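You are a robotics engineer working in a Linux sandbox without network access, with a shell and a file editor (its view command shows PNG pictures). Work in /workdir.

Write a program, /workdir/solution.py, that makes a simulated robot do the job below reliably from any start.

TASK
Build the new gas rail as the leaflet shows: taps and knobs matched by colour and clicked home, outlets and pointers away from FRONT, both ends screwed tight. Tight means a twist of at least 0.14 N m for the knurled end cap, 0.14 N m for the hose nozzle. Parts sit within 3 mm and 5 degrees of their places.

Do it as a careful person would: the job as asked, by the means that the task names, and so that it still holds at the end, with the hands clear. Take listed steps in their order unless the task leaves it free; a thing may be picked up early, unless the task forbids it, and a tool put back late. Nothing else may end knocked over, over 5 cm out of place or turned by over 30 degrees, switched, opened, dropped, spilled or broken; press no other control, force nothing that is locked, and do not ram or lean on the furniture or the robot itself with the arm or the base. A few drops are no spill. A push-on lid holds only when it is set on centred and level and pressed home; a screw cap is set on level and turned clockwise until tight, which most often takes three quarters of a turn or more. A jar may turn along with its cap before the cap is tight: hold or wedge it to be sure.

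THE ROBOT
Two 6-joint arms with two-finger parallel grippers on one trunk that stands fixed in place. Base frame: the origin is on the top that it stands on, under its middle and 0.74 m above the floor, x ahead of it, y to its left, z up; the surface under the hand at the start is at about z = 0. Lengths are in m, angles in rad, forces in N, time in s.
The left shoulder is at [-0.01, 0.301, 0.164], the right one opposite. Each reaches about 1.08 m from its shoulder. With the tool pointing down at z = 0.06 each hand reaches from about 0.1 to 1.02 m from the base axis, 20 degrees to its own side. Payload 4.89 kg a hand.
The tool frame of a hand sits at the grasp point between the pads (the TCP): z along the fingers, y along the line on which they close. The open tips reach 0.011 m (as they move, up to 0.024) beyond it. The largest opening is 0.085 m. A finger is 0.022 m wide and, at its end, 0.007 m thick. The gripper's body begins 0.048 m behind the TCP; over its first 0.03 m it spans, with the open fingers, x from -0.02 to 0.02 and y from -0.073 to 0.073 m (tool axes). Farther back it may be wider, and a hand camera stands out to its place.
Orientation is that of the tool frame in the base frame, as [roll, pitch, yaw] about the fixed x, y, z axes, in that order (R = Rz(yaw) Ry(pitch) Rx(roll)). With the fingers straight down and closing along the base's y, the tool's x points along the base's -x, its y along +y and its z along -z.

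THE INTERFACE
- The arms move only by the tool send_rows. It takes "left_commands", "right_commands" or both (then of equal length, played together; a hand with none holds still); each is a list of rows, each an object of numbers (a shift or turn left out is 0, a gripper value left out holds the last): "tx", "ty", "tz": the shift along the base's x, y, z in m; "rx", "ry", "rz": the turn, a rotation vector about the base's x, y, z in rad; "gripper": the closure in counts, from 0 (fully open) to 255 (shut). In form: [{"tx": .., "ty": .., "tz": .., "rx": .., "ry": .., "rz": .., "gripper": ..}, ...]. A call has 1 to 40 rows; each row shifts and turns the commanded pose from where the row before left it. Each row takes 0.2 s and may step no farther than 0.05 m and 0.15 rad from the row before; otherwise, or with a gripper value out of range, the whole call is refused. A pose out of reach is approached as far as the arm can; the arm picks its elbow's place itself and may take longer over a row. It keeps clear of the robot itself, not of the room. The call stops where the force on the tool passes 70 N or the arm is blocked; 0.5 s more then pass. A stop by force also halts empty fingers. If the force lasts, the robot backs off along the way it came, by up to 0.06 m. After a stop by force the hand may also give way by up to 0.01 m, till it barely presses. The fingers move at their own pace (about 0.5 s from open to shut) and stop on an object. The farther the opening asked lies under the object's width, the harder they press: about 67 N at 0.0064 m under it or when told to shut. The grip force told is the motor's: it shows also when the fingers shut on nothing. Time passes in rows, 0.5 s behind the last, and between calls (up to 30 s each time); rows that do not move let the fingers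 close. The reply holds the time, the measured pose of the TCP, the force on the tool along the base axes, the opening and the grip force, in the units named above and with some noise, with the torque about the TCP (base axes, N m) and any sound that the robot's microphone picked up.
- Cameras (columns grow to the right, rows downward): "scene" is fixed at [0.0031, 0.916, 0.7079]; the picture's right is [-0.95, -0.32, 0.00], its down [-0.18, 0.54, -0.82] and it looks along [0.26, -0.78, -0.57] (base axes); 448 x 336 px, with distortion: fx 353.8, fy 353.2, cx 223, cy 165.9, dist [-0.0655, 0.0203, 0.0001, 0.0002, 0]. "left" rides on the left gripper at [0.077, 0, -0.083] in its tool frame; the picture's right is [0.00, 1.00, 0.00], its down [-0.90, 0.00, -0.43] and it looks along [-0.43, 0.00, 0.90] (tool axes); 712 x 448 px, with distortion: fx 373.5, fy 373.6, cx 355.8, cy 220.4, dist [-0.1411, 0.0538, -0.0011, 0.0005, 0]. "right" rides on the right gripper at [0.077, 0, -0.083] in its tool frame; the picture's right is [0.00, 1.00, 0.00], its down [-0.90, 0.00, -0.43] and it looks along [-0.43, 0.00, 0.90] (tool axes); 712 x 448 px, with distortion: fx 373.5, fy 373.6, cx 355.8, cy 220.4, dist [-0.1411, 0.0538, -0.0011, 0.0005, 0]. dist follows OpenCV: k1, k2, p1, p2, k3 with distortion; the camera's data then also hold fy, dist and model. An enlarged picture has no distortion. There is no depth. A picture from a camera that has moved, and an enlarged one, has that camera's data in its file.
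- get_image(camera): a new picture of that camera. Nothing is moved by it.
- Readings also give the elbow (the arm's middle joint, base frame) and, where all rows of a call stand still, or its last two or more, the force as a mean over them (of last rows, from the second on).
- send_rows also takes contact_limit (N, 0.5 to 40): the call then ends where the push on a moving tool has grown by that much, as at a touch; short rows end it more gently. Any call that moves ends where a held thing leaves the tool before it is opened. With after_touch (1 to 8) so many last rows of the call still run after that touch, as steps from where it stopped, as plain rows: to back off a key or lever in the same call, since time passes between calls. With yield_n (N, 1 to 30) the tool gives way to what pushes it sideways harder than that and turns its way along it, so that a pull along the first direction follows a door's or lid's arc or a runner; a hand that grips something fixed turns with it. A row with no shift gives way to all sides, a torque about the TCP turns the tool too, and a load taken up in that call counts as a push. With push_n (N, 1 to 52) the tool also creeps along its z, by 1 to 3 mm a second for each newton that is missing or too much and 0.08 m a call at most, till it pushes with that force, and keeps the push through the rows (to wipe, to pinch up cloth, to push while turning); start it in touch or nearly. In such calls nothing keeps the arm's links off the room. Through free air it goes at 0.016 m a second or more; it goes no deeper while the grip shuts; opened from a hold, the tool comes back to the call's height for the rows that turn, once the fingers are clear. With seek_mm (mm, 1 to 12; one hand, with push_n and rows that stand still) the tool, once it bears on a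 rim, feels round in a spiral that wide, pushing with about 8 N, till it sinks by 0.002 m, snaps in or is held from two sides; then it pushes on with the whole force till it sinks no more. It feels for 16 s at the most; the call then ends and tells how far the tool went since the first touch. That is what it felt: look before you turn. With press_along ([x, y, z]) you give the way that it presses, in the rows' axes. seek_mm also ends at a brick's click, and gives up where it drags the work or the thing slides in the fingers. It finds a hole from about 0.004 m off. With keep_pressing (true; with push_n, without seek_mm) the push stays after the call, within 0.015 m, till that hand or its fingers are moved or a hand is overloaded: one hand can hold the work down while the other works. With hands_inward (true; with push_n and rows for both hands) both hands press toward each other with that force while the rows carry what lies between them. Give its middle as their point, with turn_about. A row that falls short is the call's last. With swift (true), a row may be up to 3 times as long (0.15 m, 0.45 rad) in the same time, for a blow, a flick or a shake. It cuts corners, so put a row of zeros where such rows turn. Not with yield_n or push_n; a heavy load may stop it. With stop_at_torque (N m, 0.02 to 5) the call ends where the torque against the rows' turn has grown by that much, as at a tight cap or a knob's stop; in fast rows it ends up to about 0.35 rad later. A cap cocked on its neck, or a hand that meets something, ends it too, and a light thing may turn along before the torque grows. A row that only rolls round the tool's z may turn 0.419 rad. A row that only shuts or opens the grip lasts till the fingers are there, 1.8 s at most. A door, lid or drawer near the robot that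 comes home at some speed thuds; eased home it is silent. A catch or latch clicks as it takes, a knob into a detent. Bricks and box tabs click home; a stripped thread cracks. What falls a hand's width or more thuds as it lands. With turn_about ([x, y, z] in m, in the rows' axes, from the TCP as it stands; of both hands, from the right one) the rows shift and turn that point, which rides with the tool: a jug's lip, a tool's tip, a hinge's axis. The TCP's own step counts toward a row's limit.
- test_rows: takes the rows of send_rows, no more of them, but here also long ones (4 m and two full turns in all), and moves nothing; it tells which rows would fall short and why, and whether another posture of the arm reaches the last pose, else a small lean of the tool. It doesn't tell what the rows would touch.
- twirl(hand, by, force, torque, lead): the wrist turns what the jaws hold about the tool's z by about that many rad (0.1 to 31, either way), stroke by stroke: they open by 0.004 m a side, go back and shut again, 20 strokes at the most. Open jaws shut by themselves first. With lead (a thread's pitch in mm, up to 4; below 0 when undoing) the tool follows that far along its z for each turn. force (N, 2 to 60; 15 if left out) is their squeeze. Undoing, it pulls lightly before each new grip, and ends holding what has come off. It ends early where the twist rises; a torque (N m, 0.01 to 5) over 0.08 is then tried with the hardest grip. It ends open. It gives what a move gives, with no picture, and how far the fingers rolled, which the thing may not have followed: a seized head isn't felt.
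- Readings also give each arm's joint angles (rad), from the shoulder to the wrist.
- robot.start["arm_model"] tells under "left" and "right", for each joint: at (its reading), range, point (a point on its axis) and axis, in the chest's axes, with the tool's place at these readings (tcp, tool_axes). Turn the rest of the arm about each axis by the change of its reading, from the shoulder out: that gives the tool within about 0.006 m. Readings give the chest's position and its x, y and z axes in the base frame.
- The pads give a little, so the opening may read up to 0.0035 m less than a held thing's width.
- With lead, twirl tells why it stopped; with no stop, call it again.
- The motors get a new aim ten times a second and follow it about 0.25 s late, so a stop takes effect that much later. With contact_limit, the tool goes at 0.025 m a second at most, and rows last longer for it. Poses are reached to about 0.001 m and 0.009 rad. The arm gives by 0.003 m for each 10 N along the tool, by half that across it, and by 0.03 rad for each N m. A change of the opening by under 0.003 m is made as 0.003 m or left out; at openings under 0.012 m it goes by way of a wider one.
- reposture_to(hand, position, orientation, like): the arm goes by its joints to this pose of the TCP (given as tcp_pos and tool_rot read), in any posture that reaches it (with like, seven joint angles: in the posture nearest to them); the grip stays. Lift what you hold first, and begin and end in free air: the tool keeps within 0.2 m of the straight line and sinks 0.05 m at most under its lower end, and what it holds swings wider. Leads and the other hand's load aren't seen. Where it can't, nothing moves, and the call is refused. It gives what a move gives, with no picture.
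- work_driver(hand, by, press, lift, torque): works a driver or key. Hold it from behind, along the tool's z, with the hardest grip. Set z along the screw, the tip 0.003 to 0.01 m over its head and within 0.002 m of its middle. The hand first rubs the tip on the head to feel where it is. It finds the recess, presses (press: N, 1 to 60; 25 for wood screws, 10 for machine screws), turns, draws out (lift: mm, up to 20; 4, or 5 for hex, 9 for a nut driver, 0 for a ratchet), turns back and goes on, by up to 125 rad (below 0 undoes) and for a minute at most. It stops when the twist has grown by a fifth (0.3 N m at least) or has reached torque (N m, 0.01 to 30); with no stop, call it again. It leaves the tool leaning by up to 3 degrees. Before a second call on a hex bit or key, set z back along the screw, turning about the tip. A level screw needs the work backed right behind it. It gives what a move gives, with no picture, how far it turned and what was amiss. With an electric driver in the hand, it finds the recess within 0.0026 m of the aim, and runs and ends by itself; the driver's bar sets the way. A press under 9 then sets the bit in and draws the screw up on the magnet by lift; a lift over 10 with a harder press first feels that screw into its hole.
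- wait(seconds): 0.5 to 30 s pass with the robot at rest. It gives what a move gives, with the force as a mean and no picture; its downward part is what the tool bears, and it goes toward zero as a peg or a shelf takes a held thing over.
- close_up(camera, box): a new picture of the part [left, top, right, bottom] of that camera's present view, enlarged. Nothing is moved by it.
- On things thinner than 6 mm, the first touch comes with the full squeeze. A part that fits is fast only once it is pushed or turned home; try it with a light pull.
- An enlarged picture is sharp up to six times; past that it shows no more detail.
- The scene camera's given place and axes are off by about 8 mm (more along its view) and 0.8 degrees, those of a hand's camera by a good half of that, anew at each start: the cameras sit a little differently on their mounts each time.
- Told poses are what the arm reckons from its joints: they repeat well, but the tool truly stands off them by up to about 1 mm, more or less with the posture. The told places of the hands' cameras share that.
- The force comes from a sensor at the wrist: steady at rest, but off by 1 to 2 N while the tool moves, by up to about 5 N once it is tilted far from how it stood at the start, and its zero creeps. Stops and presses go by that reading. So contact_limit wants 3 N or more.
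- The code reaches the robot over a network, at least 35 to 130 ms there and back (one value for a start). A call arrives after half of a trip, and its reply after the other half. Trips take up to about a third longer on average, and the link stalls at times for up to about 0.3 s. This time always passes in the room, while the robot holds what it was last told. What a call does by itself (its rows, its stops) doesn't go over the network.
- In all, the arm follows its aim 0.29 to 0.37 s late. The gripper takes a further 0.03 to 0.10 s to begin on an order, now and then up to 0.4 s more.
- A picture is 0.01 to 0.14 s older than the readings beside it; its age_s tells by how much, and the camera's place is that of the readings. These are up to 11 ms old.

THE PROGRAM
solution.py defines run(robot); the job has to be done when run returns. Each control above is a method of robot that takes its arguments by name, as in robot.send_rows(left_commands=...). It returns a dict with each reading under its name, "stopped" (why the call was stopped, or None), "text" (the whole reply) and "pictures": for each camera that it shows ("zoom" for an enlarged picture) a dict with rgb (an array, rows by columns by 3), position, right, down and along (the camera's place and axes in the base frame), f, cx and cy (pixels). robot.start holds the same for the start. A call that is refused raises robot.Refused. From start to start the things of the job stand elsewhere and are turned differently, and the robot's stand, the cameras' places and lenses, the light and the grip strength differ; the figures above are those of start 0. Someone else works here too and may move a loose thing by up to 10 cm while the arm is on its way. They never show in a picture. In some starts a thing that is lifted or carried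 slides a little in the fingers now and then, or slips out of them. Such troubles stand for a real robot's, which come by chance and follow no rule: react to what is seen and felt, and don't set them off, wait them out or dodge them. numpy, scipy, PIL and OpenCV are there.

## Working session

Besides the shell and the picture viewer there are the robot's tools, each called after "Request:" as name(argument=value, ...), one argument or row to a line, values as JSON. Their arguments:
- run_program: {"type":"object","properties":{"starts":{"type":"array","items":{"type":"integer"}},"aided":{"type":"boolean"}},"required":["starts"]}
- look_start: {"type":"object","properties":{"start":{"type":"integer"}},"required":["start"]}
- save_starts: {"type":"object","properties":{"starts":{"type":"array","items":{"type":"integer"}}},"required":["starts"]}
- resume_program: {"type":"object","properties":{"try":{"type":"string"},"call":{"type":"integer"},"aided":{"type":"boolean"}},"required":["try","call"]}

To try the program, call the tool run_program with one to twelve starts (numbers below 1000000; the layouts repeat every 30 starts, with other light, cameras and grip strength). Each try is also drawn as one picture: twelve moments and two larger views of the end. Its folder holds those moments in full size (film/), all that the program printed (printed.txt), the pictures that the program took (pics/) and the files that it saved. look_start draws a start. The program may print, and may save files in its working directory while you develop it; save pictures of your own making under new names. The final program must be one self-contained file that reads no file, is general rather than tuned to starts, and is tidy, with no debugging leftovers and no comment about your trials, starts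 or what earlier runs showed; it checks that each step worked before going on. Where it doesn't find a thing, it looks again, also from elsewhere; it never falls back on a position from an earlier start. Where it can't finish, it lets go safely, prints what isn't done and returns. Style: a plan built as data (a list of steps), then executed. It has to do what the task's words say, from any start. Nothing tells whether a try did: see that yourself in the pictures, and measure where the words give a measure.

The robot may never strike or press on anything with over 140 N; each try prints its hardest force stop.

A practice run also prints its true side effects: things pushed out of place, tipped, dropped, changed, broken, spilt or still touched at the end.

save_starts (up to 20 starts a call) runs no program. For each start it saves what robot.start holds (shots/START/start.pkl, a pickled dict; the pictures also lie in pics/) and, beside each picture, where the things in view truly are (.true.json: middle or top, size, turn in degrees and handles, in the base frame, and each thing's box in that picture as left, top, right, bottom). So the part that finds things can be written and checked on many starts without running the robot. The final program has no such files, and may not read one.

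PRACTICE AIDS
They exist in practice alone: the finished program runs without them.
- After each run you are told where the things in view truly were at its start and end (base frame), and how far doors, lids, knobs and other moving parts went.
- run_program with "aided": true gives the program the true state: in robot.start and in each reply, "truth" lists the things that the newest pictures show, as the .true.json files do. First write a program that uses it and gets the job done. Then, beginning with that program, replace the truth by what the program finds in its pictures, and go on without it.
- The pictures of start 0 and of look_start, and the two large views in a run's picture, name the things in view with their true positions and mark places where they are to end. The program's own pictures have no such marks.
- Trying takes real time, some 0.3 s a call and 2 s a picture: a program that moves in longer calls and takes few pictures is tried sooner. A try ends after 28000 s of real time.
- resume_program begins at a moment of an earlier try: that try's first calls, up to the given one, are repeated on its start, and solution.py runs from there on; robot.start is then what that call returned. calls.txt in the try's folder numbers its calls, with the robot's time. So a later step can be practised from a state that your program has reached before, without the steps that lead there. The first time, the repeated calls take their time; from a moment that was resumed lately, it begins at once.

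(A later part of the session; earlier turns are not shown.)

Request:
run_program(
  starts=[29,33,36,38,41,46,53,54],
  aided=true,
)

```text
start 29: the program ran to its end; ended at 910 s after 732 calls; force stops 0; side effects: none; picture: runs/020_start29/film.png
truly, at the start (base frame, m): ignition switch middle [0.474, -0.184, 0.018], turned -122.0 degrees; ignition switch middle [0.299, -0.165, 0.018], turned -136.0 degrees; ignition switch middle [0.212, -0.221, 0.014], turned 154.0 degrees; small gas tap middle [0.442, 0.288, 0.047], turned 0.0 degrees; small control knob middle [0.423, -0.295, 0.025], turned 73.0 degrees; medium gas tap middle [0.362, 0.288, 0.047], turned 0.0 degrees; medium control knob middle [0.362, -0.29, 0.025], turned -125.0 degrees; large gas tap middle [0.282, 0.288, 0.047], turned 0.0 degrees; large control knob middle [0.264, -0.293, 0.025], turned 179.0 degrees; knurled end cap middle [0.417, 0.429, 0.023], turned 13.0 degrees; hose nozzle middle [0.447, 0.081, 0.026], turned 132.0 degrees; new gas manifold middle [0.372, 0.03, 0.051], turned -90.0 degrees; orange t-shirt middle [0.368, -0.478, 0.036], its own corners (two of the hem, then the upper outer ends) [[0.372, -0.557, 0.005], [0.364, -0.485, 0.005], [0.466, -0.429, 0.005], [0.291, -0.533, 0.005]], the middle of its top edge [0.391, -0.394, 0.009], 21% lying open; washing basket middle [0.377, -0.481, 0.04], turned 0.0 degrees; gas rail work board middle [0.372, 0.03, 0.014], turned -90.0 degrees; wok hob leaflet middle [0.641, -0.205, 0.133], turned -90.0 degrees
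truly, at the end (base frame, m): ignition switch middle [0.372, 0.105, 0.114], turned -122.0 degrees; ignition switch middle [0.371, 0.03, 0.114], turned -108.0 degrees; ignition switch middle [0.372, -0.045, 0.114], turned 115.0 degrees; small gas tap middle [0.38, 0.105, 0.103], turned -90.0 degrees; small control knob middle [0.372, 0.105, 0.135], turned -90.0 degrees; medium gas tap middle [0.38, 0.03, 0.103], turned -90.0 degrees; medium control knob middle [0.372, 0.03, 0.135], turned -90.0 degrees; large gas tap middle [0.38, -0.045, 0.103], turned -90.0 degrees; large control knob middle [0.372, -0.045, 0.135], turned -91.0 degrees; knurled end cap middle [0.372, 0.17, 0.085], turned -43.0 degrees; hose nozzle middle [0.372, -0.11, 0.099], turned -119.0 degrees
282 Setback: the blue tap slipped out of the fingers
413 Setback: the green tap slipped out of the fingers
703 Setback: the ignition switch slipped out of the fingers
910 The gas rail is built.

start 33: the program ran to its end; ended at 1346 s after 898 calls; force stops 0; side effects: none; picture: runs/020_start33/film.png
truly, at the start (base frame, m): ignition switch middle [0.474, 0.095, 0.018], turned -32.0 degrees; ignition switch middle [0.348, -0.221, 0.018], turned -32.0 degrees; ignition switch middle [0.227, -0.228, 0.018], turned -5.0 degrees; small gas tap middle [0.442, 0.288, 0.047], turned 0.0 degrees; small control knob middle [0.442, -0.29, 0.025], turned -70.0 degrees; medium gas tap middle [0.362, 0.288, 0.047], turned 0.0 degrees; medium control knob middle [0.359, -0.282, 0.025], turned 48.0 degrees; large gas tap middle [0.282, 0.288, 0.047], turned 0.0 degrees; large control knob middle [0.282, -0.29, 0.025], turned -80.0 degrees; knurled end cap middle [0.402, 0.326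, 0.023], turned -91.0 degrees; hose nozzle middle [0.441, 0.033, 0.026], turned 95.0 degrees; orange t-shirt middle [0.368, -0.478, 0.036], its own corners (two of the hem, then the upper outer ends) [[0.372, -0.557, 0.005], [0.364, -0.485, 0.005], [0.466, -0.429, 0.005], [0.291, -0.533, 0.005]], the middle of its top edge [0.391, -0.394, 0.009], 21% lying open; gas rail leaflet middle [0.641, 0.265, 0.133], turned -90.0 degrees; washing basket middle [0.377, -0.481, 0.04], turned 0.0 degrees; new gas manifold middle [0.372, 0.03, 0.051], turned -90.0 degrees; wok hob leaflet middle [0.641, -0.205, 0.133], turned -90.0 degrees
truly, at the end (base frame, m): ignition switch middle [0.372, 0.03, 0.114], turned -77.0 degrees; ignition switch middle [0.372, 0.106, 0.114], turned -17.0 degrees; ignition switch middle [0.372, -0.045, 0.114], turned 26.0 degrees; small gas tap middle [0.38, 0.105, 0.103], turned -90.0 degrees; small control knob middle [0.372, 0.105, 0.135], turned -90.0 degrees; medium gas tap middle [0.38, 0.03, 0.103], turned -90.0 degrees; medium control knob middle [0.372, 0.03, 0.135], turned -90.0 degrees; large gas tap middle [0.38, -0.045, 0.103], turned -90.0 degrees; large control knob middle [0.372, -0.045, 0.135], turned -90.0 degrees; knurled end cap middle [0.371, 0.17, 0.085], turned -118.0 degrees; hose nozzle middle [0.372, -0.11, 0.099], turned -119.0 degrees
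210 Setback: the end cap slipped out of the fingers
346 Setback: the blue tap slipped out of the fingers
602 Setback: the green tap slipped out of the fingers
796 Setback: the green tap slipped out of the fingers
1346 The gas rail is built.

start 36: the program ran to its end; ended at 955 s after 699 calls; force stops 0; side effects: none; picture: runs/020_start36/film.png
truly, at the start (base frame, m): ignition switch middle [0.487, -0.037, 0.018], turned -156.0 degrees; ignition switch middle [0.311, -0.172, 0.018], turned -159.0 degrees; ignition switch middle [0.236, -0.158, 0.018], turned -36.0 degrees; small gas tap middle [0.442, 0.338, 0.047], turned 0.0 degrees; small control knob middle [0.442, -0.24, 0.025], turned -70.0 degrees; medium gas tap middle [0.362, 0.338, 0.047], turned 0.0 degrees; medium control knob middle [0.362, -0.24, 0.025], turned -125.0 degrees; large gas tap middle [0.282, 0.338, 0.047], turned 0.0 degrees; large control knob middle [0.282, -0.24, 0.025], turned -80.0 degrees; knurled end cap middle [0.326, 0.46, 0.023], turned 108.0 degrees; hose nozzle middle [0.456, 0.221, 0.026], turned 55.0 degrees; new gas manifold middle [0.372, 0.08, 0.051], turned -90.0 degrees; wok hob leaflet middle [0.641, -0.155, 0.133], turned -90.0 degrees; gas rail leaflet middle [0.648, 0.355, 0.133], turned -90.0 degrees; orange t-shirt middle [0.368, -0.428, 0.036], its own corners (two of the hem, then the upper outer ends) [[0.372, -0.507, 0.005], [0.364, -0.435, 0.005], [0.466, -0.379, 0.005], [0.291, -0.483, 0.005]], the middle of its top edge [0.391, -0.344, 0.009], 21% lying open; washing basket middle [0.377, -0.431, 0.04], turned 0.0 degrees
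truly, at the end (base frame, m): ignition switch middle [0.371, 0.081, 0.114], turned -141.0 degrees; ignition switch middle [0.372, 0.155, 0.114], turned -144.0 degrees; ignition switch middle [0.371, 0.005, 0.114], turned -23.0 degrees; small gas tap middle [0.38, 0.155, 0.103], turned -90.0 degrees; small control knob middle [0.372, 0.155, 0.135], turned -91.0 degrees; medium gas tap middle [0.379, 0.08, 0.103], turned -91.0 degrees; medium control knob middle [0.371, 0.08, 0.135], turned -91.0 degrees; large gas tap middle [0.379, 0.005, 0.103], turned -91.0 degrees; large control knob middle [0.371, 0.005, 0.135], turned -91.0 degrees; knurled end cap middle [0.372, 0.22, 0.085], turned 66.0 degrees; hose nozzle middle [0.371, -0.06, 0.099], turned -148.0 degrees
330 Setback: the green tap slipped out of the fingers
723 Setback: the blue knob slipped out of the fingers
826 Setback: the green knob slipped out of the fingers
955 The gas rail is built.

start 38: the program ran to its end; ended at 1275 s after 919 calls; force stops 0; side effects: none; picture: runs/020_start38/film.png
truly, at the start (base frame, m): ignition switch middle [0.48, -0.018, 0.018], turned 8.0 degrees; ignition switch middle [0.328, -0.072, 0.018], turned -72.0 degrees; ignition switch middle [0.224, -0.125, 0.018], turned -39.0 degrees; small gas tap middle [0.442, 0.388, 0.047], turned 0.0 degrees; small control knob middle [0.442, -0.19, 0.025], turned -70.0 degrees; medium gas tap middle [0.362, 0.388, 0.047], turned 0.0 degrees; medium control knob middle [0.367, -0.204, 0.025], turned -4.0 degrees; large gas tap middle [0.282, 0.388, 0.047], turned 0.0 degrees; large control knob middle [0.266, -0.188, 0.025], turned 36.0 degrees; knurled end cap middle [0.36, 0.466, 0.023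], turned -66.0 degrees; hose nozzle middle [0.47, 0.227, 0.026], turned 3.0 degrees; wok hob leaflet middle [0.641, -0.105, 0.133], turned -90.0 degrees; new gas manifold middle [0.372, 0.13, 0.051], turned -90.0 degrees; gas rail work board middle [0.372, 0.13, 0.014], turned -90.0 degrees; gas rail leaflet middle [0.643, 0.37, 0.133], turned -90.0 degrees; orange t-shirt middle [0.368, -0.378, 0.036], its own corners (two of the hem, then the upper outer ends) [[0.372, -0.457, 0.005], [0.364, -0.385, 0.005], [0.466, -0.329, 0.005], [0.291, -0.433, 0.005]], the middle of its top edge [0.391, -0.294, 0.009], 21% lying open
truly, at the end (base frame, m): ignition switch middle [0.372, 0.129, 0.114], turned -5.0 degrees; ignition switch middle [0.373, 0.204, 0.114], turned -60.0 degrees; small gas tap middle [0.38, 0.205, 0.103], turned -90.0 degrees; small control knob middle [0.372, 0.205, 0.135], turned -90.0 degrees; medium gas tap middle [0.38, 0.13, 0.103], turned -87.0 degrees; medium control knob middle [0.372, 0.13, 0.135], turned -90.0 degrees; large gas tap middle [0.38, 0.055, 0.103], turned -90.0 degrees; large control knob middle [0.372, 0.055, 0.135], turned -90.0 degrees; knurled end cap middle [0.372, 0.27, 0.085], turned -108.0 degrees; hose nozzle middle [0.372, -0.01, 0.099], turned 37.0 degrees
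273 Setback: the blue tap slipped out of the fingers
405 Setback: the blue tap slipped out of the fingers
479 Setback: the left hand has no clear way
661 Setback: the green tap slipped out of the fingers
1109 Setback: the blue knob slipped out of the fingers
1275 The gas rail is built.

start 41: the program ran to its end; ended at 1376 s after 945 calls; force stops 0; side effects: none; picture: runs/020_start41/film.png
truly, at the start (base frame, m): ignition switch middle [0.447, 0.192, 0.018], turned -96.0 degrees; ignition switch middle [0.337, -0.078, 0.018], turned -176.0 degrees; ignition switch middle [0.255, -0.064, 0.018], turned 169.0 degrees; small gas tap middle [0.442, 0.388, 0.047], turned 0.0 degrees; small control knob middle [0.442, -0.19, 0.025], turned -70.0 degrees; medium gas tap middle [0.362, 0.388, 0.047], turned 0.0 degrees; medium control knob middle [0.362, -0.19, 0.025], turned -125.0 degrees; large gas tap middle [0.282, 0.388, 0.047], turned 0.0 degrees; large control knob middle [0.282, -0.19, 0.025], turned -80.0 degrees; knurled end cap middle [0.308, 0.439, 0.023], turned -102.0 degrees; hose nozzle middle [0.473, 0.259, 0.026], turned 86.0 degrees; wok hob leaflet middle [0.641, -0.105, 0.133], turned -90.0 degrees; gas rail leaflet middle [0.646, 0.333, 0.133], turned -89.0 degrees; new gas manifold middle [0.372, 0.13, 0.051], turned -90.0 degrees; orange t-shirt middle [0.368, -0.378, 0.036], its own corners (two of the hem, then the upper outer ends) [[0.372, -0.457, 0.005], [0.364, -0.385, 0.005], [0.466, -0.329, 0.005], [0.291, -0.433, 0.005]], the middle of its top edge [0.391, -0.294, 0.009], 21% lying open; washing basket middle [0.377, -0.381, 0.04], turned 0.0 degrees
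truly, at the end (base frame, m): ignition switch middle [0.372, 0.205, 0.114], turned -96.0 degrees; ignition switch middle [0.371, 0.129, 0.114], turned -88.0 degrees; ignition switch middle [0.371, 0.055, 0.114], turned -162.0 degrees; small gas tap middle [0.38, 0.205, 0.103], turned -90.0 degrees; small control knob middle [0.372, 0.205, 0.135], turned -90.0 degrees; medium gas tap middle [0.38, 0.13, 0.103], turned -88.0 degrees; medium control knob middle [0.372, 0.13, 0.135], turned -90.0 degrees; large gas tap middle [0.38, 0.055, 0.103], turned -91.0 degrees; large control knob middle [0.372, 0.055, 0.135], turned -90.0 degrees; knurled end cap middle [0.372, 0.27, 0.085], turned -174.0 degrees; hose nozzle middle [0.371, -0.01, 0.099], turned 40.0 degrees
114 Setback: the hose nozzle slipped out of the fingers
339 Setback: the blue tap slipped out of the fingers
446 Setback: the green tap slipped out of the fingers
572 Setback: the green tap slipped out of the fingers
688 Setback: the fingers did not close on the green tap
835 Setback: the green tap slipped out of the fingers
1049 Setback: the white tap slipped out of the fingers
1376 The gas rail is built.

start 46: the program ran to its end; ended at 1489 s after 1030 calls; force stops 0; side effects: none; picture: runs/020_start46/film.png
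truly, at the start (base frame, m): ignition switch middle [0.511, 0.091, 0.018], turned 60.0 degrees; ignition switch middle [0.361, -0.223, 0.018], turned -179.0 degrees; ignition switch middle [0.251, -0.161, 0.018], turned -179.0 degrees; small gas tap middle [0.442, 0.288, 0.047], turned 0.0 degrees; small control knob middle [0.439, -0.309, 0.025], turned 55.0 degrees; medium gas tap middle [0.362, 0.288, 0.047], turned 0.0 degrees; medium control knob middle [0.371, -0.308, 0.025], turned -146.0 degrees; large gas tap middle [0.282, 0.288, 0.047], turned 0.0 degrees; large control knob middle [0.282, -0.29, 0.025], turned -80.0 degrees; knurled end cap middle [0.498, 0.195, 0.023], turned -67.0 degrees; hose nozzle middle [0.368, 0.394, 0.026], turned -144.0 degrees; orange t-shirt middle [0.368, -0.478, 0.036], its own corners (two of the hem, then the upper outer ends) [[0.372, -0.557, 0.005], [0.364, -0.485, 0.005], [0.466, -0.429, 0.005], [0.291, -0.533, 0.005]], the middle of its top edge [0.391, -0.394, 0.009], 21% lying open; washing basket middle [0.377, -0.481, 0.04], turned 0.0 degrees; wok hob leaflet middle [0.641, -0.205, 0.133], turned -90.0 degrees; gas rail leaflet middle [0.649, 0.293, 0.133], turned -90.0 degrees; new gas manifold middle [0.372, 0.03, 0.051], turned -90.0 degrees
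truly, at the end (base frame, m): ignition switch middle [0.371, 0.03, 0.114], turned 76.0 degrees; ignition switch middle [0.372, -0.045, 0.114], turned -165.0 degrees; ignition switch middle [0.371, 0.105, 0.114], turned -72.0 degrees; small gas tap middle [0.379, 0.105, 0.103], turned -90.0 degrees; small control knob middle [0.371, 0.105, 0.135], turned -90.0 degrees; medium gas tap middle [0.379, 0.03, 0.103], turned -90.0 degrees; medium control knob middle [0.371, 0.03, 0.135], turned -89.0 degrees; large gas tap middle [0.38, -0.045, 0.103], turned -91.0 degrees; large control knob middle [0.372, -0.045, 0.135], turned -90.0 degrees; knurled end cap middle [0.371, 0.17, 0.085], turned -65.0 degrees; hose nozzle middle [0.372, -0.11, 0.099], turned -58.0 degrees
122 Setback: the hose nozzle slipped out of the fingers
335 Setback: the end cap slipped out of the fingers
466 Setback: the blue tap slipped out of the fingers
521 Setback: the blue tap slipped out of the fingers
575 Setback: the blue tap slipped out of the fingers
871 Setback: the green tap slipped out of the fingers
1489 The gas rail is built.

start 53: the program ran to its end; ended at 919 s after 608 calls; force stops 0; side effects: none; picture: runs/020_start53/film.png
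truly, at the start (base frame, m): ignition switch middle [0.456, -0.386, 0.018], turned 114.0 degrees; ignition switch middle [0.29, -0.238, 0.018], turned -26.0 degrees; ignition switch middle [0.184, -0.206, 0.018], turned -167.0 degrees; small gas tap middle [0.392, 0.238, 0.047], turned 0.0 degrees; small control knob middle [0.38, -0.33, 0.025], turned -50.0 degrees; medium gas tap middle [0.312, 0.238, 0.047], turned 0.0 degrees; medium control knob middle [0.297, -0.34, 0.025], turned 175.0 degrees; large gas tap middle [0.232, 0.238, 0.047], turned 0.0 degrees; large control knob middle [0.232, -0.34, 0.025], turned -80.0 degrees; knurled end cap middle [0.297, 0.358, 0.023], turned 20.0 degrees; hose nozzle middle [0.361, 0.374, 0.026], turned -23.0 degrees; orange t-shirt middle [0.318, -0.528, 0.036], its own corners (two of the hem, then the upper outer ends) [[0.322, -0.607, 0.005], [0.314, -0.535, 0.005], [0.416, -0.479, 0.005], [0.241, -0.583, 0.005]], the middle of its top edge [0.341, -0.444, 0.009], 21% lying open; washing basket middle [0.327, -0.531, 0.04], turned 0.0 degrees; new gas manifold middle [0.322, -0.02, 0.051], turned -90.0 degrees; gas rail work board middle [0.322, -0.02, 0.014], turned -90.0 degrees; wok hob leaflet middle [0.591, -0.255, 0.133], turned -90.0 degrees
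truly, at the end (base frame, m): ignition switch middle [0.456, -0.386, 0.018], turned 114.0 degrees; ignition switch middle [0.29, -0.238, 0.018], turned -26.0 degrees; ignition switch middle [0.184, -0.206, 0.018], turned -167.0 degrees; small gas tap middle [0.383, 0.077, 0.025], turned 178.0 degrees; small control knob middle [0.38, -0.33, 0.025], turned -50.0 degrees; medium gas tap middle [0.312, 0.238, 0.047], turned 0.0 degrees; medium control knob middle [0.297, -0.34, 0.025], turned 175.0 degrees; large gas tap middle [0.232, 0.238, 0.047], turned 0.0 degrees; large control knob middle [0.232, -0.34, 0.025], turned -80.0 degrees; knurled end cap middle [0.322, 0.12, 0.085], turned -35.0 degrees; hose nozzle middle [0.322, -0.16, 0.099], turned -28.0 degrees
117 Setback: the hose nozzle slipped out of the fingers
464 Setback: the blue tap slipped out of the fingers
522 Setback: the fingers met something on their way down
594 Setback: the fingers met something on their way down
668 Setback: the fingers met something on their way down
742 Setback: the fingers met something on their way down
821 Setback: the fingers met something on their way down
901 Setback: the fingers met something on their way down
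919 Not done: click in the blue tap; click in the green tap; click in the white tap; set a switch on the blue tap; set a switch on the green tap; set a switch on the white tap; click on the blue knob; click on the green knob; click on the white knob

start 54: the program ran to its end; ended at 991 s after 752 calls; force stops 0; side effects: none; picture: runs/020_start54/film.png
truly, at the start (base frame, m): ignition switch middle [0.497, 0.082, 0.018], turned -167.0 degrees; ignition switch middle [0.321, -0.072, 0.018], turned 48.0 degrees; ignition switch middle [0.18, -0.093, 0.006], turned -35.0 degrees; small gas tap middle [0.442, 0.388, 0.047], turned 0.0 degrees; small control knob middle [0.446, -0.203, 0.025], turned 74.0 degrees; medium gas tap middle [0.362, 0.388, 0.047], turned 0.0 degrees; medium control knob middle [0.362, -0.19, 0.025], turned -125.0 degrees; large gas tap middle [0.282, 0.388, 0.047], turned 0.0 degrees; large control knob middle [0.282, -0.19, 0.025], turned -80.0 degrees; knurled end cap middle [0.508, 0.311, 0.023], turned 129.0 degrees; hose nozzle middle [0.459, 0.284, 0.026], turned 10.0 degrees; wok hob leaflet middle [0.641, -0.105, 0.133], turned -90.0 degrees; gas rail leaflet middle [0.641, 0.365, 0.133], turned -90.0 degrees; new gas manifold middle [0.372, 0.13, 0.051], turned -90.0 degrees; gas rail work board middle [0.372, 0.13, 0.014], turned -90.0 degrees; orange t-shirt middle [0.368, -0.378, 0.036], its own corners (two of the hem, then the upper outer ends) [[0.372, -0.457, 0.005], [0.364, -0.385, 0.005], [0.466, -0.329, 0.005], [0.291, -0.433, 0.005]], the middle of its top edge [0.391, -0.294, 0.009], 21% lying open
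truly, at the end (base frame, m): ignition switch middle [0.372, 0.129, 0.114], turned -153.0 degrees; ignition switch middle [0.373, 0.204, 0.114], turned 108.0 degrees; small gas tap middle [0.38, 0.205, 0.103], turned -90.0 degrees; small control knob middle [0.372, 0.205, 0.135], turned -89.0 degrees; medium gas tap middle [0.38, 0.13, 0.103], turned -90.0 degrees; medium control knob middle [0.372, 0.13, 0.135], turned -90.0 degrees; large gas tap middle [0.38, 0.055, 0.103], turned -90.0 degrees; large control knob middle [0.372, 0.055, 0.135], turned -90.0 degrees; knurled end cap middle [0.372, 0.27, 0.085], turned 135.0 degrees; hose nozzle middle [0.372, -0.01, 0.099], turned -33.0 degrees
106 Setback: the fingers did not close on the hose nozzle
256 Setback: the end cap slipped out of the fingers
306 Setback: there is no way to take the end cap
371 Setback: there is no way to take the end cap
801 Setback: the blue knob slipped out of the fingers
991 The gas rail is built.
```

```bash
cd /workdir; for s in 33 38 41 46; do echo == $s; grep -h '!!\|STUDY\|GRIP' runs/020_start$s/log.txt | grep -v 'lean 0 slant 0.*False' | sed 's/ o[0-9]* o[0-9]* o[0-9]*//; s/  */ /g; s/ [0-9.]*s$//; s/#[0-9]* //' | cut -c1-150 | awk '!(/GRIP/ && prev ~ /GRIP/ && 0){print} {prev=$0}'; done
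```

```text
== 33
 85.0 GRIP hose nozzle left cost 3.7 lean 30 slant 60 open 27 tool [437.2 53.3 42.7] hold [-21.6 0. 32.2] [0.87, 0.0, -0.49] stopover False
 100.0 GRIP hose nozzle left cost 3.5 lean 30 slant 60 open 27 tool [438.4 52.1 42.8] hold [-21.5 -0. 32.3] [0.87, -0.0, -0.5] stopover False
 205.2 !! DROP end cap [393.6 236.4 112.7]
 209.9 !! Setback: the end cap slipped out of the fingers
 230.2 STUDY end cap 0.64 [392. 233.5 23.3] tilt0 z>-93 x>-0 TRUE knurled end [ 1. 0.5 -0.3] y-106.0 t0
 248.7 GRIP end cap left cost 0.4 lean 1 slant 1 open 42 tool [391.2 233. 38.6] hold [-0. -0. 15.4] [-0.01, -0.0, -1.0] stopover False
 345.9 !! Setback: the blue tap slipped out of the fingers
 384.8 STUDY blue tap 0.60 [461.3 189.7 24.9] tilt91 z>-12 x>78 TRUE small gas ta [ 8.7 7.3 -0.9] y-82.0 t90
 384.8 GRIP blue tap left cost 3.2 lean 1 slant 90 open 77 tool [467.9 188.6 39.4] hold [ 0.2 6.5 14.5] [0.0, -1.0, -0.0] stopover 48
 409.2 GRIP blue tap left cost 3.2 lean 1 slant 90 open 77 tool [466.9 188.4 39.4] hold [ 0.2 6.5 14.5] [0.0, -1.0, 0.0] stopover 48
 449.5 STUDY blue tap 0.64 [271.6 17.6 24.5] tilt91 z>-92 x>-2 TRUE small gas ta [ 8.4 -6.6 -0.5] y-19.0 t90
 449.5 GRIP blue tap left cost 3.5 lean 40 slant 51 open 24 tool [270.2 -20.7 40.6] hold [-19. -0. 36.9] [0.78, -0.0, -0.63] stopover 24
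 477.4 GRIP blue tap left cost 3.4 lean 40 slant 51 open 24 tool [268.9 -20.8 40.7] hold [-19. -0. 37.] [0.78, 0.0, -0.63] stopover 24
 512.1 STUDY blue tap 0.64 [441.6 279.5 40.3] tilt0 z>-163 x>-13 TRUE small gas ta [ 8.4 -1.5 6.7] y-104.0 t0
 535.4 GRIP blue tap left cost 0.3 lean 0 slant 1 open 40 tool [441.2 279.3 54.3] hold [-0. 0. 14.] [-0.01, 0.0, -1.0] stopover False
 555.2 !! NO PRESS
 597.5 !! DROP green tap [386.2 182.6 191.2]
 602.0 !! Setback: the green tap slipped out of the fingers
 639.5 STUDY green tap 0.58 [503.6 239. 25.4] tilt90 z>-157 x>-67 TRUE medium gas t [ -2.6 -10. -0.4] y-121.0 t90
 639.5 GRIP green tap left cost 3.8 lean 20 slant 90 open 77 tool [495.7 240.8 39. ] hold [-0.2 -6.5 14.4] [-0.0, 1.0, -0.0] stopover 48
 667.8 GRIP green tap left cost 3.6 lean 20 slant 90 open 77 tool [494.6 240.6 38.9] hold [-0.2 -6.5 14.4] [0.0, 1.0, 0.0] stopover 48
 705.6 STUDY green tap 0.57 [273. 41.2 25.8] tilt91 z>91 x>-179 TRUE medium gas t [-7. 5.8 -0.8] y-12.0 t90
 705.6 GRIP green tap left cost 3.7 lean 30 slant 61 open 24 tool [272.2 79.1 40.7] hold [-25.4 0. 31.9] [0.87, 0.0, -0.49] stopover 24
 730.1 GRIP green tap left cost 3.6 lean 30 slant 60 open 24 tool [272.4 79.2 41.2] hold [-25.1 -0. 32.4] [0.86, 0.0, -0.51] stopover 24
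 765.1 STUDY green tap 0.65 [361. 280.5 39.5] tilt1 z>66 x>-119 TRUE medium gas t [-3. -6.5 7.5] y152.0 t0
 765.1 GRIP green tap left cost 0.6 lean 0 slant 1 open 42 tool [361. 280.5 53.5] hold [ 0. 0. 14.] [-0.01, -0.0, -1.0] stopover False
 787.2 GRIP green tap left cost 0.5 lean 1 slant 1 open 42 tool [360.3 280.6 53.5] hold [ 0. 0. 14.] [-0.01, -0.0, -1.0] stopover False
 795.5 !! Setback: the green tap slipped out of the fingers
 839.2 STUDY green tap 0.57 [381.6 324.8 28.3] tilt78 z>-83 x>7 TRUE medium gas t [ 9.4 -4.8 0.7] y-85.0 t77
 839.2 GRIP green tap left cost 3.3 lean 23 slant 90 open 77 tool [386.2 321.2 40.3] hold [ 0.2 6.5 11.6] [0.0, -1.0, 0.0] stopover 48
 867.2 GRIP green tap left cost 3.3 lean 23 slant 90 open 77 tool [386.1 321.4 40.3] hold [ 0.2 6.5 11.6] [0.0, -1.0, -0.0] stopover 48
 902.9 STUDY green tap 0.64 [270.7 17.4 25.2] tilt91 z>-90 x>0 TRUE medium gas t [ 9.3 -6.4 -0.2] y-16.0 t90
 902.9 GRIP green tap left cost 3.4 lean 30 slant 61 open 24 tool [270.9 -20.6 40.3] hold [-25.3 0. 32. ] [0.87, 0.0, -0.49] stopover 24
 933.0 GRIP green tap left cost 3.3 lean 30 slant 60 open 24 tool [269.8 -20.9 40.5] hold [-25.2 -0. 32.3] [0.87, 0.0, -0.5] stopover 24
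 970.0 STUDY green tap 0.67 [361.1 279.6 39.7] tilt1 z>14 x>-29 TRUE medium gas t [ 7.9 -3.6 7.3] y-119.0 t0
 970.0 GRIP green tap left cost 0.5 lean 1 slant 1 open 42 tool [361.1 279.7 53.7] hold [-0. 0. 14.] [-0.01, -0.0, -1.0] stopover False
 993.8 GRIP green tap left cost 0.5 lean 0 slant 1 open 42 tool [361.2 279.4 53.7] hold [-0. 0. 14.] [-0.02, -0.0, -1.0] stopover False
1023.0 !! NO PRESS
1077.6 !! NO PRESS
1272.5 !! NO PRESS
1346.0 !! The gas rail is built.
1346.0 !! cpu 347
== 38
 77.9 GRIP hose nozzle left cost 2.7 lean 30 slant 59 open 43 tool [469.3 226.2 39.6] hold [ 3.8 -0. 18.4] [-0.86, -0.0, -0.51] stopover False
 91.1 GRIP hose nozzle left cost 2.7 lean 30 slant 60 open 43 tool [469.3 226.1 39.6] hold [ 3.8 0. 18.4] [-0.86, -0.0, -0.51] stopover False
 268.7 !! DROP blue tap [435.4 341.1 124.8]
 273.0 !! Setback: the blue tap slipped out of the fingers
 308.4 STUDY blue tap 0.64 [428.7 285.7 30.6] tilt114 z>-33 x>-120 TRUE small gas ta [ 1.3 -9.7 -1.6] y-7.0 t114
 308.4 GRIP blue tap left cost 5.7 lean 20 slant 94 open 24 tool [457.1 267. 40.9] hold [-28.4 -0. 21.4] [1.0, -0.0, 0.07] stopover 48
 336.6 GRIP blue tap left cost 6.7 lean 10 slant 105 open 24 tool [457.5 266.2 40.1] hold [-31.7 -0. 15.3] [0.97, -0.0, 0.25] stopover 48
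 369.5 STUDY blue tap 0.61 [270.6 117.9 24.5] tilt90 z>-88 x>-178 TRUE small gas ta [-8.6 -5.9 -0.5] y-161.0 t90
 369.5 GRIP blue tap left cost 3.4 lean 40 slant 50 open 24 tool [272.2 79.6 41.1] hold [-18.7 0. 37.4] [0.76, 0.0, -0.65] stopover 24
 393.7 GRIP blue tap left cost 3.3 lean 40 slant 49 open 24 tool [271.5 78.6 41.1] hold [-18.6 -0. 37.4] [0.76, -0.0, -0.65] stopover 24
 405.1 !! Setback: the blue tap slipped out of the fingers
 447.7 STUDY blue tap 0.62 [449.6 275.8 24.6] tilt90 z>-86 x>-38 TRUE small gas ta [ 0.4 -5.8 7.4] y4.0 t90
 447.7 GRIP blue tap left cost 3.0 lean 30 slant 60 open 40 tool [450.6 264.3 44.5] hold [ 0. 0. 23.] [0.87, -0.0, -0.5] stopover 24
 473.6 GRIP blue tap left cost 3.0 lean 30 slant 60 open 40 tool [450.2 263.6 44.5] hold [ 0. 0. 23.] [0.87, -0.0, -0.5] stopover 24
 479.2 !! Setback: the left hand has no clear way
 521.7 STUDY blue tap 0.63 [449. 275.5 24.8] tilt90 z>-87 x>-60 TRUE small gas ta [-0. -5.5 7.2] y3.0 t90
 521.7 GRIP blue tap left cost 3.2 lean 30 slant 60 open 40 tool [449.8 264. 44.8] hold [ 0. 0. 23.] [0.87, 0.0, -0.5] stopover 24
 547.7 GRIP blue tap left cost 3.1 lean 30 slant 60 open 40 tool [449.5 262.6 44.7] hold [-0. -0. 23.] [0.87, 0.0, -0.5] stopover 24
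 579.9 STUDY blue tap 0.71 [443.2 379.1 40.5] tilt0 z>164 x>91 TRUE small gas ta [-0.2 8.9 6.5] y0.0 t0
 657.1 !! DROP green tap [386. 297.8 185.9]
 661.0 !! Setback: the green tap slipped out of the fingers
 689.5 STUDY green tap 0.62 [392. 331.2 26.8] tilt81 z>44 x>-46 TRUE medium gas t [10. -0.2 1.2] y-136.0 t81
 689.5 GRIP green tap left cost 4.5 lean 13 slant 90 open 77 tool [390.8 338.8 41.2] hold [-3.8 -6.5 14.5] [-0.0, 1.0, -0.0] stopover 48
 714.0 GRIP green tap left cost 4.4 lean 13 slant 90 open 77 tool [390.5 339. 41.1] hold [-3.8 -6.5 14.5] [-0.0, 1.0, 0.0] stopover 48
 744.4 STUDY green tap 0.64 [252.3 142.3 25.4] tilt90 z>91 x>1 TRUE medium gas t [ 7.7 7.7 -0.4] y162.0 t90
 772.7 GRIP green tap right cost 4.1 lean 50 slant 40 open 24 tool [251.5 182.1 38.2] hold [-15.8 -0. 38.7] [0.65, -0.0, -0.76] stopover 24
 779.4 GRIP green tap right cost 3.5 lean 50 slant 40 open 24 tool [251.2 183.6 38.2] hold [-15.8 -0. 38.7] [0.64, -0.0, -0.76] stopover 24
 817.8 STUDY green tap 0.69 [361.7 380.4 39.7] tilt0 z>-15 x>15 TRUE medium gas t [7.3 2.6 7.3] y-75.0 t0
 842.0 GRIP green tap left cost 0.6 lean 0 slant 1 open 42 tool [361.4 380.1 53.7] hold [ 0. -0. 14.] [-0.02, 0.0, -1.0] stopover False
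 867.6 !! NO PRESS
1104.8 !! DROP blue knob [459.4 20.6 146.3]
1108.7 !! Setback: the blue knob slipped out of the fingers
1124.1 STUDY blue knob 0.76 [461.2 20.5 20.2] tilt1 z>177 x>9 TRUE small contro [-0.2 0.5 4.8] y-81.0 t0
1124.1 GRIP blue knob right cost 0.3 lean 0 slant 1 open 27 tool [461. 20.6 53.9] hold [-0.2 -0. 33.7] [0.01, 0.0, -1.0] stopover False
1142.0 GRIP blue knob right cost 0.3 lean 0 slant 1 open 27 tool [460.2 20.1 54. ] hold [-0.2 0. 33.7] [0.02, 0.0, -1.0] stopover False
1161.0 !! NO PRESS
1274.8 !! The gas rail is built.
1274.8 !! cpu 336
== 41
 83.1 GRIP hose nozzle left cost 2.1 lean 30 slant 59 open 43 tool [473.1 257.6 39.6] hold [-3.8 0. 18.4] [0.86, 0.0, -0.51] stopover False
 100.0 GRIP hose nozzle left cost 2.1 lean 30 slant 60 open 43 tool [471.9 257.1 39.5] hold [-3.8 -0. 18.4] [0.87, -0.0, -0.5] stopover False
 109.4 !! DROP hose nozzle [461.2 240.6 149.7]
 113.6 !! Setback: the hose nozzle slipped out of the fingers
 140.0 STUDY hose nozzle 0.63 [416.8 304.7 26.1] tilt89 z>40 x>128 TRUE hose nozzle [11.2 9.3 -0.1] y-50.0 t89
 140.0 GRIP hose nozzle left cost 2.4 lean 30 slant 59 open 43 tool [426.4 312.7 40.1] hold [-3.8 -0. 18.4] [0.86, 0.0, -0.51] stopover False
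 165.8 GRIP hose nozzle left cost 2.3 lean 30 slant 59 open 43 tool [426.4 312.3 40.1] hold [-3.8 -0. 18.4] [0.86, -0.0, -0.52] stopover False
 248.0 GRIP end cap left cost 0.9 lean 10 slant 10 open 42 tool [307.9 437.1 39. ] hold [-4. -0. 15.4] [0.17, 0.0, -0.98] stopover False
 253.6 GRIP end cap left cost 0.9 lean 10 slant 10 open 42 tool [305.8 437.3 39. ] hold [-4. 0. 15.4] [0.17, 0.0, -0.98] stopover False
 339.4 !! Setback: the blue tap slipped out of the fingers
 364.5 STUDY blue tap 0.71 [440.6 380.1 39.8] tilt0 z>48 x>84 TRUE small gas ta [1.4 7.9 7.2] y-6.0 t0
 387.1 GRIP blue tap left cost 0.4 lean 1 slant 0 open 40 tool [439.7 379.9 53.8] hold [-0. -0. 14.] [-0.01, -0.0, -1.0] stopover False
 441.8 !! DROP green tap [388.6 268.3 186.8]
 446.2 !! Setback: the green tap slipped out of the fingers
 471.6 STUDY green tap 0.60 [527. 219.2 24.8] tilt92 z>-22 x>4 TRUE medium gas t [ 7. -2.2 8.2] y68.0 t93
 471.6 GRIP green tap left cost 5.5 lean 10 slant 82 open 34 tool [526. 220. 40.7] hold [-4. 0. 15.5] [-0.99, 0.0, -0.14] stopover 48
 498.1 GRIP green tap left cost 5.4 lean 10 slant 83 open 34 tool [525.9 220.1 40.8] hold [-4. 0. 15.5] [-0.99, 0.0, -0.13] stopover 48
 537.5 STUDY green tap 0.64 [271. 117. 24.7] tilt89 z>-89 x>145 TRUE medium gas t [ 1. -6. 8.3] y0.0 t90
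 537.5 GRIP green tap left cost 2.7 lean 40 slant 49 open 42 tool [270.9 103.2 41.2] hold [-0. 0. 21.5] [0.76, 0.0, -0.65] stopover 24
 564.2 GRIP green tap left cost 2.6 lean 40 slant 49 open 42 tool [269.9 102.3 41.1] hold [-0. 0. 21.5] [0.76, 0.0, -0.65] stopover 24
 571.5 !! Setback: the green tap slipped out of the fingers
 606.5 STUDY green tap 0.68 [186.2 217.7 22.1] tilt121 z>120 x>-7 TRUE medium gas t [ 3.8 4.3 -9.1] y49.0 t120
 634.1 GRIP green tap left cost 6.3 lean 29 slant 127 open 42 tool [181.3 211.9 35.6] hold [ 0. 0. 15.5] [0.8, 0.0, 0.6] stopover 48
 645.5 GRIP green tap left cost 6.3 lean 30 slant 127 open 42 tool [181.1 210.9 35.6] hold [-0. -0. 15.5] [0.8, -0.0, 0.61] stopover 48
 657.2 GRIP green tap left cost 6.4 lean 31 slant 128 open 42 tool [181.4 210.9 35.6] hold [-0. 0. 15.5] [0.79, 0.0, 0.61] stopover 48
 668.5 GRIP green tap left cost 6.4 lean 31 slant 128 open 42 tool [181.1 211. 35.7] hold [ 0. 0. 15.5] [0.79, -0.0, 0.61] stopover 48
 679.6 GRIP green tap left cost 6.4 lean 31 slant 128 open 42 tool [181.1 210.7 35.7] hold [ 0. 0. 15.5] [0.79, 0.0, 0.61] stopover 48
 688.0 !! Setback: the fingers did not close on the green tap
 726.9 STUDY green tap 0.61 [193.8 229.7 13. ] tilt91 z>146 x>56 TRUE medium gas t [ 0.2 10.3 -0. ] y60.0 t90
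 752.9 GRIP green tap left cost 4.6 lean 30 slant 90 open 77 tool [187.7 232.7 30.8] hold [-8.2 6.5 15.9] [0.0, -1.0, 0.0] stopover 48
 769.1 GRIP green tap left cost 4.5 lean 30 slant 90 open 77 tool [188.3 232.2 29.4] hold [-8.2 6.5 14.4] [-0.0, -1.0, -0.0] stopover 48
 785.5 GRIP green tap left cost 4.2 lean 30 slant 90 open 77 tool [185.9 228.6 28.5] hold [-4.2 6.5 15.9] [0.0, -1.0, 0.0] stopover 48
 801.9 GRIP green tap left cost 4.0 lean 30 slant 90 open 77 tool [186. 228.7 28.5] hold [-4.2 6.5 15.9] [-0.0, -1.0, -0.0] stopover 48
 818.5 GRIP green tap left cost 4.0 lean 30 slant 90 open 77 tool [185.8 228.7 28.4] hold [-4.2 6.5 15.9] [-0.0, -1.0, 0.0] stopover 48
 835.2 !! Setback: the green tap slipped out of the fingers
 867.4 STUDY green tap 0.62 [256.6 141.7 25. ] tilt90 z>-118 x>152 TRUE medium gas t [-9.6 -1.7 0. ] y165.0 t90
 867.4 GRIP green tap left cost 3.3 lean 30 slant 60 open 24 tool [238.7 108.3 40.1] hold [-25.3 -0. 32.1] [0.87, 0.0, -0.49] stopover 24
 894.9 GRIP green tap left cost 3.2 lean 30 slant 60 open 24 tool [237.6 108.1 40.4] hold [-25.2 -0. 32.4] [0.86, -0.0, -0.5] stopover 24
 929.1 STUDY green tap 0.68 [361.2 378.8 39.9] tilt0 z>52 x>161 TRUE medium gas t [-7.2 2.2 7.1] y72.0 t0
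 955.0 GRIP green tap left cost 0.6 lean 1 slant 1 open 42 tool [360.9 379. 53.9] hold [ 0. 0. 14.] [-0.01, -0.0, -1.0] stopover False
1044.4 !! DROP white tap [333.4 302.6 194.2]
1048.6 !! Setback: the white tap slipped out of the fingers
1079.4 STUDY white tap 0.68 [333.2 302.3 35.8] tilt1 z>24 x>67 TRUE large gas ta [3.8 7.7 7.2] y-23.0 t0
1079.4 GRIP white tap left cost 1.6 lean 10 slant 10 open 24 tool [335.7 300.9 75.6] hold [-4.1 0. 39.7] [0.17, 0.0, -0.99] stopover False
1104.4 GRIP white tap left cost 1.5 lean 10 slant 9 open 24 tool [335.6 300.6 75.6] hold [-3.9 -0. 39.7] [0.16, -0.0, -0.99] stopover False
1265.8 !! NO PRESS
1375.5 !! The gas rail is built.
1375.5 !! cpu 378
== 46
 100.9 GRIP hose nozzle right cost 2.6 lean 30 slant 60 open 43 tool [369.1 395.7 38.2] hold [-3.8 -0. 16.9] [0.87, 0.0, -0.5] stopover False
 109.5 GRIP hose nozzle right cost 2.1 lean 30 slant 60 open 43 tool [369.4 395.9 39.5] hold [-3.8 -0. 18.4] [0.87, -0.0, -0.5] stopover False
 122.2 !! Setback: the hose nozzle slipped out of the fingers
 145.7 STUDY hose nozzle 0.68 [485.8 -11.8 27.6] tilt108 z>-0 x>92 TRUE hose nozzle [13.2 -1.2 -3.6] y113.0 t107
 170.7 GRIP hose nozzle left cost 4.1 lean 20 slant 88 open 43 tool [493. -11.8 47.9] hold [-0.2 -0. 21.5] [-1.0, -0.0, -0.04] stopover 48
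 175.5 GRIP hose nozzle left cost 3.5 lean 20 slant 88 open 43 tool [493. -11.9 47.8] hold [-0.2 -0. 21.5] [-1.0, 0.0, -0.04] stopover 48
 215.0 STUDY hose nozzle 0.62 [270.1 20.8 25. ] tilt90 z>-90 x>-4 TRUE hose nozzle [ -0.1 -14.8 0. ] y0.0 t90
 215.0 GRIP hose nozzle left cost 2.2 lean 30 slant 60 open 43 tool [270.1 8.3 39. ] hold [-3.8 0. 18.4] [0.87, 0.0, -0.5] stopover False
 237.8 GRIP hose nozzle left cost 2.2 lean 30 slant 60 open 43 tool [269. 8.5 39.1] hold [-3.8 -0. 18.4] [0.87, -0.0, -0.5] stopover False
 330.5 !! DROP end cap [435.4 179.5 111.3]
 334.7 !! Setback: the end cap slipped out of the fingers
 354.1 STUDY end cap 0.60 [434.9 179.9 22.5] tilt1 z>17 x>2 TRUE knurled end [ 0.1 -0.9 0.5] y-68.0 t0
 354.1 GRIP end cap left cost 0.3 lean 0 slant 1 open 42 tool [434.9 179.9 36.4] hold [-0. 0. 13.9] [-0.01, 0.0, -1.0] stopover False
 372.5 GRIP end cap left cost 0.3 lean 0 slant 1 open 42 tool [435.3 180.3 36.4] hold [-0. 0. 13.9] [-0.01, 0.0, -1.0] stopover False
 462.0 !! DROP blue tap [398.9 151.4 137.5]
 466.2 !! Setback: the blue tap slipped out of the fingers
 488.0 STUDY blue tap 0.58 [464. 173. 23.9] tilt90 z>35 x>-55 TRUE small gas ta [10. -3. 0.1] y86.0 t90
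 488.0 GRIP blue tap left cost 4.8 lean 30 slant 60 open 24 tool [495.6 195.3 40.3] hold [25.3 -0. 33.6] [-0.87, -0.0, -0.49] stopover 24
 512.8 GRIP blue tap left cost 4.4 lean 30 slant 61 open 24 tool [493. 194.2 43.3] hold [21.4 0. 34.8] [-0.88, 0.0, -0.48] stopover 24
 521.0 !! Setback: the blue tap slipped out of the fingers
 539.7 STUDY blue tap 0.59 [477.4 196.5 24. ] tilt91 z>46 x>-44 TRUE small gas ta [10.6 -1.5 0. ] y74.0 t90
 539.7 GRIP blue tap left cost 4.6 lean 30 slant 61 open 24 tool [504.2 224.5 40.4] hold [25.3 0. 33.5] [-0.87, -0.0, -0.49] stopover 24
 566.4 GRIP blue tap left cost 4.4 lean 30 slant 62 open 24 tool [501.6 223. 43.2] hold [21.5 0. 34.7] [-0.88, 0.0, -0.48] stopover 24
 574.6 !! Setback: the blue tap slipped out of the fingers
 616.0 STUDY blue tap 0.59 [481.4 240.2 23.6] tilt90 z>27 x>-63 TRUE small gas ta [ 9.6 -5.2 0.4] y76.0 t90
 616.0 GRIP blue tap left cost 3.2 lean 0 slant 90 open 77 tool [487.3 243. 32.1] hold [ 0.2 -6.5 8.5] [-0.0, 1.0, -0.0] stopover 48
 641.0 GRIP blue tap left cost 3.2 lean 1 slant 90 open 77 tool [487.1 241.8 32.1] hold [ 0.2 -6.5 8.5] [0.0, 1.0, 0.0] stopover 48
 682.3 STUDY blue tap 0.61 [275.2 19.2 23.7] tilt90 z>-90 x>-180 TRUE small gas ta [-7.2 -7.2 0.3] y169.0 t90
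 682.3 GRIP blue tap left cost 3.5 lean 40 slant 50 open 24 tool [275.4 -19.1 40.1] hold [-18.8 -0. 37.2] [0.77, -0.0, -0.64] stopover 24
 707.8 GRIP blue tap left cost 3.4 lean 40 slant 50 open 24 tool [274.5 -18.9 40.3] hold [-18.8 -0. 37.2] [0.77, 0.0, -0.64] stopover 24
 751.4 STUDY blue tap 0.71 [440.6 280. 39.7] tilt0 z>-135 x>174 TRUE small gas ta [-7.6 0. 7.3] y83.0 t0
 800.8 !! NO PRESS
 866.7 !! DROP green tap [386.5 182.9 190.1]
 870.9 !! Setback: the green tap slipped out of the fingers
 907.9 STUDY green tap 0.58 [437.3 285.7 40.5] tilt90 z>-85 x>-175 TRUE medium gas t [-7.3 -7.7 0.5] y117.0 t90
 907.9 GRIP green tap left cost 3.3 lean 40 slant 50 open 24 tool [440.4 247.5 56.8] hold [-18.9 -0. 37.1] [0.77, -0.0, -0.64] stopover 24
 939.0 GRIP green tap left cost 3.2 lean 40 slant 50 open 24 tool [439.3 247.6 57. ] hold [-18.7 -0. 37.3] [0.76, 0.0, -0.64] stopover 24
 972.3 STUDY green tap 0.71 [360.7 280.3 38.8] tilt1 z>47 x>153 TRUE medium gas t [-6.7 2.7 8.2] y64.0 t0
 972.3 GRIP green tap left cost 0.5 lean 1 slant 0 open 42 tool [360.7 280.4 52.8] hold [ 0. -0. 14.] [-0.0, -0.0, -1.0] stopover False
 995.8 GRIP green tap left cost 0.5 lean 0 slant 1 open 42 tool [360.7 280.3 54.3] hold [ 0. -0. 15.5] [-0.02, -0.0, -1.0] stopover False
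1057.0 !! NO PRESS
1180.4 STUDY ignition switch 0.16 [ 336.9 -107.8 36.9] tilt70 z>2 x>-178 JUNK
1215.4 STUDY ignition switch 0.26 [476.2 518.6 30.6] tilt45 z>-121 x>180 JUNK
1239.6 STUDY ignition switch 0.26 [418. 522.1 14. ] tilt99 z>-96 x>-100 JUNK
1280.5 STUDY ignition switch 0.15 [435.3 533.3 13.7] tilt32 z>-96 x>79 JUNK
1305.0 STUDY ignition switch 0.25 [475.8 518.8 31.1] tilt134 z>55 x>-116 JUNK
1387.5 !! NO PRESS
1488.8 !! The gas rail is built.
1488.8 !! cpu 457
```

```bash
cd /workdir; f(){ grep -B$3 "^ *$2 .*Setback" runs/020_start$1/log.txt | sed 's/  */ /g' | cut -c1-210; echo; }; f 46 521.0 5; f 46 574.6 4; f 38 405.1 5; f 41 571.5 3; f 41 835.2 4; f 33 795.5 3;  f 33 345.9 3; f 41 339.4 3;  f 46 122.2 3; f 38 479.2 4
```

```text
 516.2 #337 . l 5 [ -3. -0.9 -51.7] 0.01 183 -> [493.1 194.3 79. ] F [-0.2 0.8 -0.3] Tz 0.02 w 24.4 0 q 0.59 
 518.5 #338 . l 8 [ 0. 0. -35.7] 0.00 cont=6 -> [493.5 194.4 42.9] F [-0.1 0.4 -0.3] Tz -0.02 w 24.4 0 q 0.59 
 519.6 #339 . l 1 [0. 0. 0.] 0.00 255 -> [493.4 194.4 42.9] F [-0.3 0.9 -0.2] Tz 0.0 w 8.1 60 q 0.59 
 519.6 #339 == set_down 
 521.0 #341 . l 4 [ 0. 0. 97.1] 0.00 -> [493.2 194.1 140.8] F [-0.2 -0.1 -0.8] Tz -0.05 w 0.0 48 q 0.59 the held thing left the tool
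 521.0 #341 !! Setback: the blue tap slipped out of the fingers

 571.9 #369 . l 7 [ 0. 0. -34.8] 0.00 cont=6 -> [501.3 223.1 42.6] F [-0.5 0.1 -0.3] Tz 0.0 w 24.1 0 q 0.69 
 573.0 #370 . l 1 [0. 0. 0.] 0.00 255 -> [501.4 223.1 42.8] F [-0.2 0.6 0.1] Tz 0.02 w 8.1 60 q 0.69 
 573.0 #370 == set_down 
 574.6 #372 . l 4 [ 0. 0. 97.2] 0.00 -> [501.1 223. 140.9] F [-0.5 0.2 -1.5] Tz 0.01 w 0.0 46 q 0.69 the held thing left the tool
 574.6 #372 !! Setback: the blue tap slipped out of the fingers

 398.1 #279 . l 8 [ 0. 0. -35.] 0.00 cont=6 -> [271.7 78.5 40.8] F [ 0.2 0.8 -1. ] Tz -0.06 w 24.0 0 q 2.63 
 399.1 #280 . l 1 [0. 0. 0.] 0.00 255 -> [271.7 78.4 40.7] F [ 0.3 0.9 -0.9] Tz -0.03 w 8.0 61 q 2.63 
 399.1 #280 == set_down 
 400.8 #282 . l 5 [ 0. 0. 159.3] 0.00 -> [271.5 78.5 200.3] F [ 0.5 1.2 -1.7] Tz -0.05 w 8.0 60 q 2.63 
 405.1 #283 . l 23 [170.8 317.3 -89.7] 1.63 -> [441.8 394.3 199.3] F [-0.4 -0.9 0.5] Tz 0.11 w 0.0 48 q 0.66 thud the held thing left the tool
 405.1 #283 !! Setback: the blue tap slipped out of the fingers

 569.8 #386 . l 1 [0. 0. 0.] 0.00 255 -> [269.9 102. 42.2] F [-1.6 -0.9 1.6] Tz -0.17 w 26.1 66 q 2.6 
 569.8 #386 == set_down 
 571.5 #388 . l 5 [ 0. 0. 137.8] 0.00 -> [269.6 102.5 179.6] F [-0.9 -0.5 0.1] Tz -0.18 w 0.0 37 q 2.6 the held thing left the tool
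 571.5 #388 !! Setback: the green tap slipped out of the fingers

 830.5 #558 . l 1 [0. 0. 0.] 0.00 255 -> [186.5 228.1 31.1] F [ 0.2 -2.9 9.3] Tz -0.09 w 61.2 65 q -1.19 
 830.5 #558 == set_down 
 831.7 #560 . l 2 [ 0. 0. 28.9] 0.00 -> [185.4 230.2 57.3] F [ 0.2 -0.4 -2.2] Tz -0.03 w 61.2 66 q -1.19 
 835.2 #561 . l 19 [ 84.9 -119.3 19.3] 2.16 -> [254.9 122.7 70.2] F [-0.4 0. 0.2] Tz -0.03 w 0.0 48 q 0.31 the held thing left the tool
 835.2 #561 !! Setback: the green tap slipped out of the fingers

 793.8 #496 . l 1 [0. 0. 0.] 0.00 255 -> [360.6 280.4 53.3] F [-0.5 0.5 0. ] Tz 0.01 w 26.0 61 q 1.06 
 793.8 #496 == insert green tap
 795.5 #498 . l 4 [ 0. 0. 126.7] 0.00 -> [360.7 280.4 180.4] F [-0.6 0.4 -0.4] Tz 0.0 w 0.0 33 q 1.06 the held thing left the tool
 795.5 #498 !! Setback: the green tap slipped out of the fingers

 341.3 #230 == insert blue tap
 342.8 #232 . l 3 [ 0. 0. 64.5] 0.00 -> [439.5 279.8 120. ] F [-0.8 0.4 -2.3] Tz 0.02 w 24.4 61 q 1.6 
 345.9 #233 . l 11 [-19.8 -81.3 10.8] 0.72 -> [420.2 198.7 131.1] F [-0.7 0.2 -0.3] Tz 0.0 w 0.0 46 q 1.09 the held thing left the tool
 345.9 #233 !! Setback: the blue tap slipped out of the fingers

 338.1 #236 . l 1 [0. 0. 0.] 0.00 255 -> [440.9 378.7 55.6] F [-0.6 -0.7 0.9] Tz -0.02 w 24.3 66 q 1.32 
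 338.1 #236 == insert blue tap
 339.4 #238 . l 3 [ 0. 0. 64.4] 0.00 -> [440.6 378.9 119.8] F [-0.5 -0.7 -0.5] Tz -0.03 w 0.0 47 q 1.32 the held thing left the tool
 339.4 #238 !! Setback: the blue tap slipped out of the fingers

 116.0 #89 == insert hose nozzle
 117.7 #91 . r 4 [ 0. 0. 120.7] 0.00 -> [369.4 395.4 159.9] F [0.3 1.7 0. ] Tz -0.16 w 26.9 60 q 0.42 
 122.2 #92 . r 29 [ 14.1 -511.8 -27. ] 1.88 -> [429.6 -38.7 115.8] F [-0.5 -0.2 0.7] Tz 0.04 w 0.0 46 q 0.38 the held thing left the tool
 122.2 #92 !! Setback: the hose nozzle slipped out of the fingers

 475.9 #334 . l 5 [ 0.1 -0.9 -55.2] 0.01 134 -> [450.7 264.3 80.2] F [ 0.4 0.8 -0.5] Tz -0.04 w 40.0 0 q 2.02 
 478.2 #335 . l 8 [ 0. 0. -35.7] 0.00 cont=6 -> [450.8 264.3 43.6] F [ 0.7 0.5 -0.3] Tz -0.02 w 40.0 0 q 2.02 
 479.2 #336 . l 1 [0. 0. 0.] 0.00 255 -> [450.7 264.3 43.7] F [ 0.2 0.4 -0.2] Tz -0.04 w 24.8 61 q 2.02 
 479.2 #336 == set_down 
 479.2 #336 !! Setback: the left hand has no clear way
```

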